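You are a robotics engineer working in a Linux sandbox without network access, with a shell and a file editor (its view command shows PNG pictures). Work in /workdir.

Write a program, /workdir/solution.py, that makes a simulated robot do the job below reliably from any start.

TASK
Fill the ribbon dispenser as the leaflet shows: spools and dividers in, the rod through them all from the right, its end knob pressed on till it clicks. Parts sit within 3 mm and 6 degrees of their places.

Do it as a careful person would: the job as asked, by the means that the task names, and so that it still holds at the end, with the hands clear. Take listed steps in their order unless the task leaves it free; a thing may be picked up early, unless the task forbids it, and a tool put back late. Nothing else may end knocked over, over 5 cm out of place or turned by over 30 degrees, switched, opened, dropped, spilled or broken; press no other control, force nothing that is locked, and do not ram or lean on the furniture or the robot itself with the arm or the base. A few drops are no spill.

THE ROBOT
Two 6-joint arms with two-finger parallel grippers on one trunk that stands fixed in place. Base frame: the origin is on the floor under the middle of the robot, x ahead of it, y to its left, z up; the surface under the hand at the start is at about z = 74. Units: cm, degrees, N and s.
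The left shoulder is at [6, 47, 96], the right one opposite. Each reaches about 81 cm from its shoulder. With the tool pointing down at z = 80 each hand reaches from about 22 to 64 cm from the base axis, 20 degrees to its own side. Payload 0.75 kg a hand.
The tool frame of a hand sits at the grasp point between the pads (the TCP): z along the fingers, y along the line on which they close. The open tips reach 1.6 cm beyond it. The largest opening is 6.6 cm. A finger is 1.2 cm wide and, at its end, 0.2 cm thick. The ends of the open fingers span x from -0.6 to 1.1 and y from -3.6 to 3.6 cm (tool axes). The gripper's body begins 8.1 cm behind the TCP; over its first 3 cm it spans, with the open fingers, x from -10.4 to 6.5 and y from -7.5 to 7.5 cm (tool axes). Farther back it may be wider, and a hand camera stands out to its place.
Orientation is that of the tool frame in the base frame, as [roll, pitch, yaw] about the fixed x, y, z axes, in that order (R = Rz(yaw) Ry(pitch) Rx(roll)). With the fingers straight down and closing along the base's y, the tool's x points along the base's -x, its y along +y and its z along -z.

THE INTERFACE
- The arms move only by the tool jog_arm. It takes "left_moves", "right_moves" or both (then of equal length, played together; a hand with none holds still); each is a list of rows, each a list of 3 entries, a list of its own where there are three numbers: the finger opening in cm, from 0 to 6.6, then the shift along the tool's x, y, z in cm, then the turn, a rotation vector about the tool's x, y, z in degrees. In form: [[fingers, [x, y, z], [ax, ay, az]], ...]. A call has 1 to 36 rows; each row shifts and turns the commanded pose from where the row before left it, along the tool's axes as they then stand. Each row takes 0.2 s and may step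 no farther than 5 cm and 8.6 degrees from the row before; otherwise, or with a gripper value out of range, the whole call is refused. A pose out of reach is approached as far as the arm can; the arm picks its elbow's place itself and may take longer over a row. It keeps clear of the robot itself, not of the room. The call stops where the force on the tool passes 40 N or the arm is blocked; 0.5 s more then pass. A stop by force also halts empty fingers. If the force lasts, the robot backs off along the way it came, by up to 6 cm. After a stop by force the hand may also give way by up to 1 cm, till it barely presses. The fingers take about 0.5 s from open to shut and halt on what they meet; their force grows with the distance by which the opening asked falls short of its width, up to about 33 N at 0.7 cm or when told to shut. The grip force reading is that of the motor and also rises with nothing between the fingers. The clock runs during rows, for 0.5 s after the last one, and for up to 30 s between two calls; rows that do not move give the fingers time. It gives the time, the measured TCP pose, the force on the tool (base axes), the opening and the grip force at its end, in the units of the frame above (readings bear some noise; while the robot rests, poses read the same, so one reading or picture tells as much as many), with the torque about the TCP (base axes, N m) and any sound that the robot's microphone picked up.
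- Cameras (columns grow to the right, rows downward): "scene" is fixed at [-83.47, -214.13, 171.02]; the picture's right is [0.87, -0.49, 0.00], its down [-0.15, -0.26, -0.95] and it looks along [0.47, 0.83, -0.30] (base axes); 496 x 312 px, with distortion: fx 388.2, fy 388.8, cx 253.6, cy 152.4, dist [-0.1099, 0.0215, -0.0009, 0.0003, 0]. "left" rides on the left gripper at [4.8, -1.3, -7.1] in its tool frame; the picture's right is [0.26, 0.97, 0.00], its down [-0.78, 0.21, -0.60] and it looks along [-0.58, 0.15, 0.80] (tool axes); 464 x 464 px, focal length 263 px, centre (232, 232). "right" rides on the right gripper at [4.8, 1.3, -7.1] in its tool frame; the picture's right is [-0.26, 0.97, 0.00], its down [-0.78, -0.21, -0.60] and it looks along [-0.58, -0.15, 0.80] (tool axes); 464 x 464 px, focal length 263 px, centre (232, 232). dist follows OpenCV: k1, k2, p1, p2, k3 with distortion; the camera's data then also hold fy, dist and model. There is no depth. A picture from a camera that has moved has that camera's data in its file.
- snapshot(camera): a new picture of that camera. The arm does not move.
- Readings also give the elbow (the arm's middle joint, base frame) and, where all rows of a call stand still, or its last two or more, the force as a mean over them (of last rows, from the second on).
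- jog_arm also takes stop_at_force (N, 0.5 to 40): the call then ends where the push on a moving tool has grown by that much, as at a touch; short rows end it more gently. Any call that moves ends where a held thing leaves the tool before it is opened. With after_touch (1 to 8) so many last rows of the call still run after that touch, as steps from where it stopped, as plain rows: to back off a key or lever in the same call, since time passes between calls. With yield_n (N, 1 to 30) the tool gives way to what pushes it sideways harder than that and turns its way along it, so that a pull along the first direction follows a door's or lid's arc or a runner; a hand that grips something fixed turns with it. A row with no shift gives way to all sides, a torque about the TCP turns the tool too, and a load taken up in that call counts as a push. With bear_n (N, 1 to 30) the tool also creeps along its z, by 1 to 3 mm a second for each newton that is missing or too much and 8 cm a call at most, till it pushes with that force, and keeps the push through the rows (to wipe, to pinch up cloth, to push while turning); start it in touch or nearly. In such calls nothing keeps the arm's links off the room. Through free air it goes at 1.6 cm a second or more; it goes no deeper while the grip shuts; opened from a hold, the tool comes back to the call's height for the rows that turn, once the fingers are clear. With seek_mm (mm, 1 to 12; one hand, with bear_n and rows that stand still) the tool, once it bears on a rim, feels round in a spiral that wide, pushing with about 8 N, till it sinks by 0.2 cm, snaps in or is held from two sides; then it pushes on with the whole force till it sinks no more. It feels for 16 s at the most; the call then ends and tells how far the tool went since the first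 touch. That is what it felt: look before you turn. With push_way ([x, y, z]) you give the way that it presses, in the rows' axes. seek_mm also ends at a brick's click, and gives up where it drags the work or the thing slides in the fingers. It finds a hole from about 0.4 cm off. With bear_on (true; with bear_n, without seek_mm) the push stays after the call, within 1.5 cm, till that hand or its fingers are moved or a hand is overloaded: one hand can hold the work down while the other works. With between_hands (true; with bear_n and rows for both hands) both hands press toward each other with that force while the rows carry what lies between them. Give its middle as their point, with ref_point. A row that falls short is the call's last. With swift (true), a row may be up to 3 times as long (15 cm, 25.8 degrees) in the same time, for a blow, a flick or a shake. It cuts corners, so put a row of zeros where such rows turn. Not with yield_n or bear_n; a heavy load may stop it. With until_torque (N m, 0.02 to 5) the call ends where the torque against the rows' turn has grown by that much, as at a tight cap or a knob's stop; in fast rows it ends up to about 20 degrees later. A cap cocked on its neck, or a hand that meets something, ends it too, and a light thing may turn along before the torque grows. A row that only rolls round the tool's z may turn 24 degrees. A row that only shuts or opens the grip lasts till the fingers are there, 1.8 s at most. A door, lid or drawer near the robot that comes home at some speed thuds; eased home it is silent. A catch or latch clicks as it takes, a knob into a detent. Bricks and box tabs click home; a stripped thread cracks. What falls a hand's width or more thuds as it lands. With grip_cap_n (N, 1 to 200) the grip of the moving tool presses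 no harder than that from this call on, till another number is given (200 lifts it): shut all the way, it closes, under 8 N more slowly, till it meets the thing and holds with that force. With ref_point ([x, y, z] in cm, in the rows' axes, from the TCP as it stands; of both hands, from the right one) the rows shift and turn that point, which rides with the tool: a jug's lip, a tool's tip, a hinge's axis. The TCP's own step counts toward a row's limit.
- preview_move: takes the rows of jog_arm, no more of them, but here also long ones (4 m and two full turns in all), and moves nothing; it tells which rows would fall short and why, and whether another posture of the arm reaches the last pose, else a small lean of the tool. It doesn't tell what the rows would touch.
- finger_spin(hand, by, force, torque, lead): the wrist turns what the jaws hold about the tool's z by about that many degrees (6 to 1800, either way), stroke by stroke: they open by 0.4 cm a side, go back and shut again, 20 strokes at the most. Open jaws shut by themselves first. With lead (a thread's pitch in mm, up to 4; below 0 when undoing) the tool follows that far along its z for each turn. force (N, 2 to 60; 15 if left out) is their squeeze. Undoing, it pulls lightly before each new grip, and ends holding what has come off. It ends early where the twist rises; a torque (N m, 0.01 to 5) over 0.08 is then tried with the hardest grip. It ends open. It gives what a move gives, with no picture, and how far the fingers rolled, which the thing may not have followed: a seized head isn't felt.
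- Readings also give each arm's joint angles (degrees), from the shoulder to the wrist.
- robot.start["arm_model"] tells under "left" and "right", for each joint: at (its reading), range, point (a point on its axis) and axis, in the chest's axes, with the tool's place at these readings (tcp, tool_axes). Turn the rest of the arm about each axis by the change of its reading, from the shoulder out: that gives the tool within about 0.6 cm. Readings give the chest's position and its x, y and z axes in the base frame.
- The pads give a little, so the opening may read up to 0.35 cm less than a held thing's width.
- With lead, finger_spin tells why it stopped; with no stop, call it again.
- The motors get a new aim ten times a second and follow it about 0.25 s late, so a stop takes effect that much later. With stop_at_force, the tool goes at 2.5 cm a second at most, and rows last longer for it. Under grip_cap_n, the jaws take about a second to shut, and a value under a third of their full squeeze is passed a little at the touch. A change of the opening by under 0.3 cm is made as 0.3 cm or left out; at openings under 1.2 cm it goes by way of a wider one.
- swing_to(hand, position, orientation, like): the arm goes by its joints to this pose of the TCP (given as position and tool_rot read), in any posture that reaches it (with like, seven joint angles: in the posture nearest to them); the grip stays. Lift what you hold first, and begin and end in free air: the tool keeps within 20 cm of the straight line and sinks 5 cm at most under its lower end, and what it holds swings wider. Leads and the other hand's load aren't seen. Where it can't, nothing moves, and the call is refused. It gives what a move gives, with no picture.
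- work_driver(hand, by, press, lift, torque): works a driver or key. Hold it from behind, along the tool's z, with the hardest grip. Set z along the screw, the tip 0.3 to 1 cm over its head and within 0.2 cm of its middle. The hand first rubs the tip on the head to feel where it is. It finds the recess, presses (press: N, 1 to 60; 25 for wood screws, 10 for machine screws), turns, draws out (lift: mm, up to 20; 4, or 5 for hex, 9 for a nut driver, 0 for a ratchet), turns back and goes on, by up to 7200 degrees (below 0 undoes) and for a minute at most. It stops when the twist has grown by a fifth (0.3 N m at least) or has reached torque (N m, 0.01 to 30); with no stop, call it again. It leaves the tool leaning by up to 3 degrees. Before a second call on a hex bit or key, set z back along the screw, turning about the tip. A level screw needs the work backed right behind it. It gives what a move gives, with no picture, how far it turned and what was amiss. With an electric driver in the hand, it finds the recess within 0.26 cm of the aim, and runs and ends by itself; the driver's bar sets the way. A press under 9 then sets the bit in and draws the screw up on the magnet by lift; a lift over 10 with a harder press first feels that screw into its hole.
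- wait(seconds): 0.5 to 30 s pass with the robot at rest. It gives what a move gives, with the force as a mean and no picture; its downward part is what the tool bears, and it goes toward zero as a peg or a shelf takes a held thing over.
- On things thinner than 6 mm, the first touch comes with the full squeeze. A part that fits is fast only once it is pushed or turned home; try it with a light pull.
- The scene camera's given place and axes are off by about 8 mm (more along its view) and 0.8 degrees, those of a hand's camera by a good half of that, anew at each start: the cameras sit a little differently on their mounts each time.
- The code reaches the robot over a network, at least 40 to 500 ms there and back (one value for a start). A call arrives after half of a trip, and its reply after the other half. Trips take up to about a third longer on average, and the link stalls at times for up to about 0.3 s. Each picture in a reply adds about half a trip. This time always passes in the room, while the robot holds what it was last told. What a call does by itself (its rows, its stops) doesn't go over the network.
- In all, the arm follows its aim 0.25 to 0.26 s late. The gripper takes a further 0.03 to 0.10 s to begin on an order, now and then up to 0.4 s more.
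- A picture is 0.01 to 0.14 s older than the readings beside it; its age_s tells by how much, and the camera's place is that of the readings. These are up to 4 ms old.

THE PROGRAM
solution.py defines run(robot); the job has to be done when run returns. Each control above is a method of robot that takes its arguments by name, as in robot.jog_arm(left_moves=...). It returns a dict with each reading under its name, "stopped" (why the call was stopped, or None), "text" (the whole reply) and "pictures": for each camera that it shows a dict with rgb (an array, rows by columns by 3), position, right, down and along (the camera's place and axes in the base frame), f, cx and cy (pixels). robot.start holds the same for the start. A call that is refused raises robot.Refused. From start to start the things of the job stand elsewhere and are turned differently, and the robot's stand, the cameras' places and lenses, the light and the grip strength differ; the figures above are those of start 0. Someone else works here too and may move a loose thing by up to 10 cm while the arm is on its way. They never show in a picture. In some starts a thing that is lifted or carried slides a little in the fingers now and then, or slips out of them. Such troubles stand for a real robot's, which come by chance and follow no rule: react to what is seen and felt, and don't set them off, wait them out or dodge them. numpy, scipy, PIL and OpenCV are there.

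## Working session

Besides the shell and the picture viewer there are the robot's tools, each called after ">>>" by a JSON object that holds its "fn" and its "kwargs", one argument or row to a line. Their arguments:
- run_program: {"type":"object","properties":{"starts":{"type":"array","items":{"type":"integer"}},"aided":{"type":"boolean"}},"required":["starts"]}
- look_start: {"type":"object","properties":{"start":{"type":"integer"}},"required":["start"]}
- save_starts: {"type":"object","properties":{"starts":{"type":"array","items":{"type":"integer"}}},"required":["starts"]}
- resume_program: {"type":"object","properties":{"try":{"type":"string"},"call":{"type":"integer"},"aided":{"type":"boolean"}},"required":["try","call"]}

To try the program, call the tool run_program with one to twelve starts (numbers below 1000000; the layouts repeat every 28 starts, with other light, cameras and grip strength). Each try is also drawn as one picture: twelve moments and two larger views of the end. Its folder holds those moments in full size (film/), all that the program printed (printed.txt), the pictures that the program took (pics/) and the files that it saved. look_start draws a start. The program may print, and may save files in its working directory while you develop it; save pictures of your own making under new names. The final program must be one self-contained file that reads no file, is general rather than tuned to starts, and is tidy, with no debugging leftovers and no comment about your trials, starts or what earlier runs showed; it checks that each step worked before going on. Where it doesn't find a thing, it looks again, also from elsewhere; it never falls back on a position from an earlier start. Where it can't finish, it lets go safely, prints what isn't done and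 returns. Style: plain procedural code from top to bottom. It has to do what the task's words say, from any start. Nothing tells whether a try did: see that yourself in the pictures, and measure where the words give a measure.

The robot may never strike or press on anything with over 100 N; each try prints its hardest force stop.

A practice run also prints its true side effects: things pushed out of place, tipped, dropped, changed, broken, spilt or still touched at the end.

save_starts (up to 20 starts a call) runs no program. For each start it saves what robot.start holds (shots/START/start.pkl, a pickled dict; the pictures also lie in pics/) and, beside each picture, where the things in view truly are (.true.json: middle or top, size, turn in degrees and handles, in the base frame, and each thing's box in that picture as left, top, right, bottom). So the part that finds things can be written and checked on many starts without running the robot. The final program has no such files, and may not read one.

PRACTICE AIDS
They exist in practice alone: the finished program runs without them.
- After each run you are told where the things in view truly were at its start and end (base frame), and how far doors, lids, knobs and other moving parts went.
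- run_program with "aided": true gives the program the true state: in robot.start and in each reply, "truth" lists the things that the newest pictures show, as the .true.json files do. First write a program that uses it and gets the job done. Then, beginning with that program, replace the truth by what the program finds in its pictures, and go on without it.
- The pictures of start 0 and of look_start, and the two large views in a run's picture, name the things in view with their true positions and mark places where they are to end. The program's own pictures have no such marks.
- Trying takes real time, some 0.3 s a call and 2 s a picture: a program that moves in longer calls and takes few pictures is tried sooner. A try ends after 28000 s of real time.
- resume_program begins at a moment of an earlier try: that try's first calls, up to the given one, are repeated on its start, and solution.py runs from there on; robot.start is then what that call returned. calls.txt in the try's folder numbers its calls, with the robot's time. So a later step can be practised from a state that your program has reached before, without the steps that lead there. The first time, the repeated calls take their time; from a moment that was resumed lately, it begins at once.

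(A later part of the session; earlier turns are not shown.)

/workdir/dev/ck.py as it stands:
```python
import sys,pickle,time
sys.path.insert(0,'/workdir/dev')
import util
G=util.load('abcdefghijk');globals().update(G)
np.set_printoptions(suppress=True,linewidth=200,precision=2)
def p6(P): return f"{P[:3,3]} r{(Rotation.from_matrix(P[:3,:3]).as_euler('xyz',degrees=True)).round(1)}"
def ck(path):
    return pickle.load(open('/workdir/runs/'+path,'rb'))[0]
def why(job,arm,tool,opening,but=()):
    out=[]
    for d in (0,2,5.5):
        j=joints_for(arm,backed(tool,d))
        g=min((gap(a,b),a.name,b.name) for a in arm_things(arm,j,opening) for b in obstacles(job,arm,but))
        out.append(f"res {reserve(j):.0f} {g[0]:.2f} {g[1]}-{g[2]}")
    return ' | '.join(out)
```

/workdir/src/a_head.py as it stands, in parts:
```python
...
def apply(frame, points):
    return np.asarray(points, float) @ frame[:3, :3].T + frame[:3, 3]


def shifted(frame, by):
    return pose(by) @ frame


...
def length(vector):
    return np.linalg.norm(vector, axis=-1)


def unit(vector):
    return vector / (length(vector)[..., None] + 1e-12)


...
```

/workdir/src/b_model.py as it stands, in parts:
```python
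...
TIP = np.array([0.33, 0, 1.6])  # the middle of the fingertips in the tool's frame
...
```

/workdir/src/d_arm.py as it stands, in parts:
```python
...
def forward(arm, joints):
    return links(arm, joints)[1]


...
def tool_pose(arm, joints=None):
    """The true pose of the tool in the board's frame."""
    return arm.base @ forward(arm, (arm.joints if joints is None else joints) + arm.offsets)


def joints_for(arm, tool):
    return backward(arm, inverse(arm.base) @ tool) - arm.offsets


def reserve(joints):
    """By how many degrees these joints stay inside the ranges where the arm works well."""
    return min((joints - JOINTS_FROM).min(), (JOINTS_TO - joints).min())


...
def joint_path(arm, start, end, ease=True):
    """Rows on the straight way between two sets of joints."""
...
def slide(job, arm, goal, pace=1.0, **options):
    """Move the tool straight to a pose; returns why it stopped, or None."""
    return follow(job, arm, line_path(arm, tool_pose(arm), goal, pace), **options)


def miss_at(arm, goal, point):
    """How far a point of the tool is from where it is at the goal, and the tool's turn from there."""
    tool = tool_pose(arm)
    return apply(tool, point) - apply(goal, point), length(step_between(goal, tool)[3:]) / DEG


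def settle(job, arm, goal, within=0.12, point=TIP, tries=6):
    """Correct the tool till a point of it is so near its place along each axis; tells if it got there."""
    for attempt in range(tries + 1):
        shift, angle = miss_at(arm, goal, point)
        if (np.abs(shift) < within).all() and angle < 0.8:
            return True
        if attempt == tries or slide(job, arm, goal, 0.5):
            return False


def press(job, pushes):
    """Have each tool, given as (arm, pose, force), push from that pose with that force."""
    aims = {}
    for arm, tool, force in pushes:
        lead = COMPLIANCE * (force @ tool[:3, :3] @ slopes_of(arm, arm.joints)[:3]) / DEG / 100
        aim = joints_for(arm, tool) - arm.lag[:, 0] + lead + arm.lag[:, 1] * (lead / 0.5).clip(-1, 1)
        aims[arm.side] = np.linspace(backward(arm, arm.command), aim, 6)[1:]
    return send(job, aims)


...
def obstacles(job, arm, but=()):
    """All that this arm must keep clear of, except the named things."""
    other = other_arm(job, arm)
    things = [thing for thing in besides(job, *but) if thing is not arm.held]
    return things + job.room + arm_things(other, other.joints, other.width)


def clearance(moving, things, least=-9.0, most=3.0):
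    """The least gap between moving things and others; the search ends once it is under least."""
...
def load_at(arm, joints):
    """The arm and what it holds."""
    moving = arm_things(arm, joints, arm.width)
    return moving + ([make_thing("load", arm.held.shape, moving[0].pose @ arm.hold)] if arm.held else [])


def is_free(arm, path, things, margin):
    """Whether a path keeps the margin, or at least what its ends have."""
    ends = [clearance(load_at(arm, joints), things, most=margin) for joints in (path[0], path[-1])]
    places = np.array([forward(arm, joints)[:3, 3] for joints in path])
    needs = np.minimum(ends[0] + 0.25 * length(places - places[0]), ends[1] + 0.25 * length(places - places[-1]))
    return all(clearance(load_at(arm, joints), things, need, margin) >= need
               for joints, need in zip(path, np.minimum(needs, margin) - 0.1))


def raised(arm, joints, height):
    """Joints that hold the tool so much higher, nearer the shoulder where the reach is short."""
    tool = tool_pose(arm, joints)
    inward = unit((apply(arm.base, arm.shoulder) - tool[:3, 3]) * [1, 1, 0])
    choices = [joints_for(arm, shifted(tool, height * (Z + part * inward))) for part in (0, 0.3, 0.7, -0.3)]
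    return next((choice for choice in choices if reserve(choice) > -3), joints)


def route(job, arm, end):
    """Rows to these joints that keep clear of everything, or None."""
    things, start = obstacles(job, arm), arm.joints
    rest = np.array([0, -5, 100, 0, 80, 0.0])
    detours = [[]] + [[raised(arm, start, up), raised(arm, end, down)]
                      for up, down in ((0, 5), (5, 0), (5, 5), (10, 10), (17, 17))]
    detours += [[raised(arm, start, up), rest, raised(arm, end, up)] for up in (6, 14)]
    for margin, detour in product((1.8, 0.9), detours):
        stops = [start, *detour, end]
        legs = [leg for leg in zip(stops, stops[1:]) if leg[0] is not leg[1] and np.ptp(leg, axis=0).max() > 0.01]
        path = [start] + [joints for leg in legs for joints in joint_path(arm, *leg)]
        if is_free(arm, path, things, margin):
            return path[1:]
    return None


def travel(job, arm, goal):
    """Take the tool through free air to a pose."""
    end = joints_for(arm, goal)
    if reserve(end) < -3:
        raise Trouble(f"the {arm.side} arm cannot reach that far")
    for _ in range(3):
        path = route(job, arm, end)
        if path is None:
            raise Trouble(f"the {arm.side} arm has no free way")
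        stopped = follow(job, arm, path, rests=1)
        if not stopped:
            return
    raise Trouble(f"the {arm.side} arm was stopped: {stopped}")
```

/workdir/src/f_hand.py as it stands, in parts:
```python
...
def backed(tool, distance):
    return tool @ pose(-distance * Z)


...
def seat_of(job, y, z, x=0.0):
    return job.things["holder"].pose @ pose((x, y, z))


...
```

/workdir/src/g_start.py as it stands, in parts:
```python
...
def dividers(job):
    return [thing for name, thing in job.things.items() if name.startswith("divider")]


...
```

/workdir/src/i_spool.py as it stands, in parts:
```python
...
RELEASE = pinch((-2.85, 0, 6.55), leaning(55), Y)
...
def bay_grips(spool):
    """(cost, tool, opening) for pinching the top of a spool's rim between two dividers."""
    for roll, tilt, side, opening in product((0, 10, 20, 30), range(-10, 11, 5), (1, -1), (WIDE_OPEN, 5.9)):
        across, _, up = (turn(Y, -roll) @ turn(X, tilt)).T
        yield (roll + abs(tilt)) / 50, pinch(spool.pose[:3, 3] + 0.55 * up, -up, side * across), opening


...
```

```bash
cd /workdir && cp -r src src_v1 && python3 - <<'E'
import re
p='src/d_arm.py';s=open(p).read()
a=s.index('def settle(');b=s.index('def press(')
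s=s[:a]+'''def settle(job, arm, goal, within=0.12, point=TIP, tries=6):
    """Correct the tool till a point of it is so near its place along each axis; tells if nothing was in the way."""
    lag, misses = arm.lag.copy(), []
    while True:
        shift, angle = miss_at(arm, goal, point)
        misses.append(length(shift))
        if (np.abs(shift) < within).all() and angle < 0.8:
            return True
        stuck = len(misses) > 2 and min(misses[-2:]) > 0.4 and misses[-1] > 0.7 * misses[-2]
        if stuck or len(misses) > tries or slide(job, arm, goal, 0.5):
            break
    if misses[-1] > 0.4:
        arm.lag = lag
        arm.lag_doubt[:, 0, 0] += 0.2 ** 2
    return misses[-1] <= 0.4


'''+s[b:]
a=s.index('def is_free(');b=s.index('def travel(')
s=s[:a]+'''def is_free(arm, path, things, margin):
    """Whether a path keeps the margin, or near its ends at least what they have."""
    ends = [clearance(load_at(arm, joints), things, most=margin) for joints in (path[0], path[-1])]
    places = np.array([forward(arm, joints)[:3, 3] for joints in path])
    needs = [end + margin / 7 * length(places - place) for end, place in zip(ends, places[[0, -1]])]
    needs = np.minimum(np.min(needs, axis=0), margin) - 0.1
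    return all(clearance(load_at(arm, path[row]), things, needs[row], margin) >= needs[row]
               for first in (2, 0, 1, 3) for row in range(first, len(path), 4))


def displaced(arm, joints, by):
    """Joints that hold the tool so far from there, nearer the shoulder where the reach is short."""
    tool = shifted(tool_pose(arm, joints), by)
    inward = length(by) * unit((apply(arm.base, arm.shoulder) - tool[:3, 3]) * [1, 1, 0])
    choices = [joints_for(arm, shifted(tool, part * inward)) for part in (0, 0.3, 0.7, -0.3)]
    return next((choice for choice in choices if reserve(choice) > -3), joints)


def detours(arm, start, end):
    """Stops on the way between two sets of joints: none, low ones, high ones, and then any."""
    yield []
    if arm.held:
        for up, far, way in product((1, 3), (4, 8), (X, -X, Y, -Y)):
            yield [displaced(arm, (start + end) / 2, far * way + up * Z)]
    for up, down in ((0, 3), (3, 0), (3, 3), (0, 6), (6, 0), (6, 6), (10, 10), (17, 17)):
        yield [displaced(arm, start, up * Z), displaced(arm, end, down * Z)]
    for up in (6, 14):
        yield [displaced(arm, start, up * Z), np.array([0, -5, 100, 0, 80, 0.0]), displaced(arm, end, up * Z)]
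    for first, last in np.random.default_rng(0).uniform((-9, -8, 1), (5, 8, 12), (40, 2, 3)):
        yield [displaced(arm, start, first), displaced(arm, end, last)]


def route(job, arm, end):
    """Rows to these joints that keep clear of everything, or None."""
    things, start = obstacles(job, arm), arm.joints
    for margin in (1.8, 1.0, 0.5):
        for detour in detours(arm, start, end):
            stops = [start, *detour, end]
            legs = [leg for leg in zip(stops, stops[1:]) if np.abs(leg[0] - leg[1]).max() > 0.05]
            path = [start] + [joints for leg in legs for joints in joint_path(arm, *leg)]
            if is_free(arm, path, things, margin):
                return path[1:]
    return None


'''+s[b:]
open(p,'w').write(s)
E
cat > dev/q1.py <<'E'
from ck import *
for path in ('020_start41/ck_t202.pkl','020_start41/ck_t211.pkl'):
    job=ck(path);L=job.left;t=time.time()
    r=route(job,L,joints_for(L,seat_of(job,6.4,0)@backed(RELEASE,5.2)));print(len(r),time.time()-t,np.array([(tool_pose(L,j)@L.hold)[:3,3] for j in r[::4]]).round(1).tolist())
job=ck('020_start46/ck_t334.pkl');L=job.left;s=job.things['purple'];print(apply(L.base,L.shoulder),[p6(d.pose) for d in dividers(job)])
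for c,t,o in list(bay_grips(s))[1::4]: print(round(c,2),o,p6(t),why(job,L,t,o,['purple']))
E
cd dev && python3 q1.py
```

```text
28 0.7146236896514893 [[22.7, 20.7, 4.9], [21.1, 25.5, 13.7], [18.3, 24.2, 14.5], [9.1, 16.9, 12.5], [0.2, 12.0, 12.2], [-8.2, 8.2, 13.0], [-8.3, 7.0, 11.6]]
21 0.21060490608215332 [[-3.2, 28.2, 5.6], [-4.2, 27.3, 5.9], [-4.0, 25.4, 6.9], [-4.0, 20.4, 7.5], [-5.4, 12.4, 8.8], [-7.8, 6.4, 9.9]]
[-40.25  44.09  21.19] ['[0.05 4.79 1.2 ] r[0.2 0.3 0.2]', '[0.06 1.58 1.19] r[-0.   0.1 -0.1]', '[ 0.08 -1.61  1.19] r[0.1 0.2 0. ]', '[ 0.09 -4.82  1.18] r[-0.6  0.2 -0. ]']
0.2 5.9 [-0.06 -6.08  6.03] r[180.  10.  90.] res -16 -0.40 hand-divider 4 | res -16 -0.16 hand-divider 4 | res -16 0.76 hand-divider 4
0.1 5.9 [-0.06 -6.27  6.02] r[180.   5.  90.] res -16 -0.89 hand-blue | res -16 -0.32 hand-divider 4 | res -16 0.65 hand-divider 4
0.0 5.9 [-0.06 -6.46  6.  ] r[180.   0.  90.] res -16 -1.06 hand-blue | res -16 -0.30 hand-blue | res -16 0.16 hand-divider 3
0.1 5.9 [-0.06 -6.65  5.96] r[180.  -5.  90.] res -16 -0.54 hand-blue | res -16 -0.59 hand-divider 3 | res -16 -0.14 hand-divider 3
0.2 5.9 [-0.06 -6.83  5.91] r[180. -10.  90.] res -16 -0.91 hand-green | res -16 -0.62 hand-divider 3 | res -16 0.47 hand-divider 3
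0.4 5.9 [-0.43 -6.08  5.99] r[169.8   9.8  88.2] res 3 -0.07 hand-divider 4 | res 6 0.06 hand-divider 4 | res 11 0.98 hand-divider 4
0.3 5.9 [-0.43 -6.27  5.99] r[170.    4.9  89.1] res -16 -0.11 hand-divider 4 | res -16 0.18 hand-divider 4 | res -12 1.06 hand-divider 4
0.2 5.9 [-0.43 -6.46  5.97] r[170.   0.  90.] res -16 -0.51 hand-divider 4 | res -16 -0.35 hand-divider 4 | res -16 0.91 hand-divider 4
0.3 5.9 [-0.42 -6.65  5.93] r[170.   -4.9  90.9] res -16 -0.76 hand-blue | res -16 -0.41 hand-divider 4 | res -16 0.72 hand-divider 4
0.4 5.9 [-0.41 -6.83  5.88] r[169.8  -9.8  91.8] res -16 -0.72 hand-blue | res -16 -0.15 hand-divider 3 | res -16 0.46 hand-divider 3
0.6 5.9 [-0.8  -6.08  5.89] r[159.7   9.4  86.5] res 10 -0.19 hand-divider 4 | res 13 -0.12 hand-divider 4 | res 19 1.06 hand-divider 4
0.5 5.9 [-0.8  -6.27  5.89] r[159.9   4.7  88.3] res 5 -0.08 hand-divider 4 | res 8 0.03 hand-divider 4 | res 13 1.13 hand-divider 4
0.4 5.9 [-0.79 -6.46  5.87] r[160.   0.  90.] res -4 0.09 hand-divider 4 | res -0 0.32 hand-divider 4 | res 3 1.21 hand-divider 4
0.5 5.9 [-0.78 -6.65  5.84] r[159.9  -4.7  91.7] res -16 -0.55 hand-divider 4 | res -16 -0.31 hand-divider 4 | res -16 1.09 hand-divider 4
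0.6 5.9 [-0.76 -6.83  5.79] r[159.7  -9.4  93.5] res -16 -0.69 hand-blue | res -16 -0.36 hand-divider 4 | res -16 0.83 hand-divider 4
0.8 5.9 [-1.14 -6.08  5.73] r[149.6   8.6  85. ] res 13 -0.50 hand-divider 4 | res 17 -0.31 hand-divider 4 | res 22 1.00 hand-divider 4
0.7 5.9 [-1.14 -6.27  5.73] r[149.9   4.3  87.5] res 10 -0.30 hand-divider 4 | res 13 0.01 hand-divider 4 | res 18 1.09 hand-divider 4
0.6 5.9 [-1.13 -6.46  5.71] r[150.   0.  90.] res 5 0.01 hand-divider 4 | res 8 0.34 hand-divider 4 | res 13 1.13 hand-divider 4
0.7 5.9 [-1.11 -6.65  5.68] r[149.9  -4.3  92.5] res -3 0.11 hand-holder | res -0 0.69 hand-divider 4 | res 4 0.93 hand-hand
0.8 5.9 [-1.09 -6.83  5.64] r[149.6  -8.6  95. ] res -16 -0.34 hand-divider 4 | res -16 0.12 hand-divider 4 | res -16 0.87 hand-hand
```

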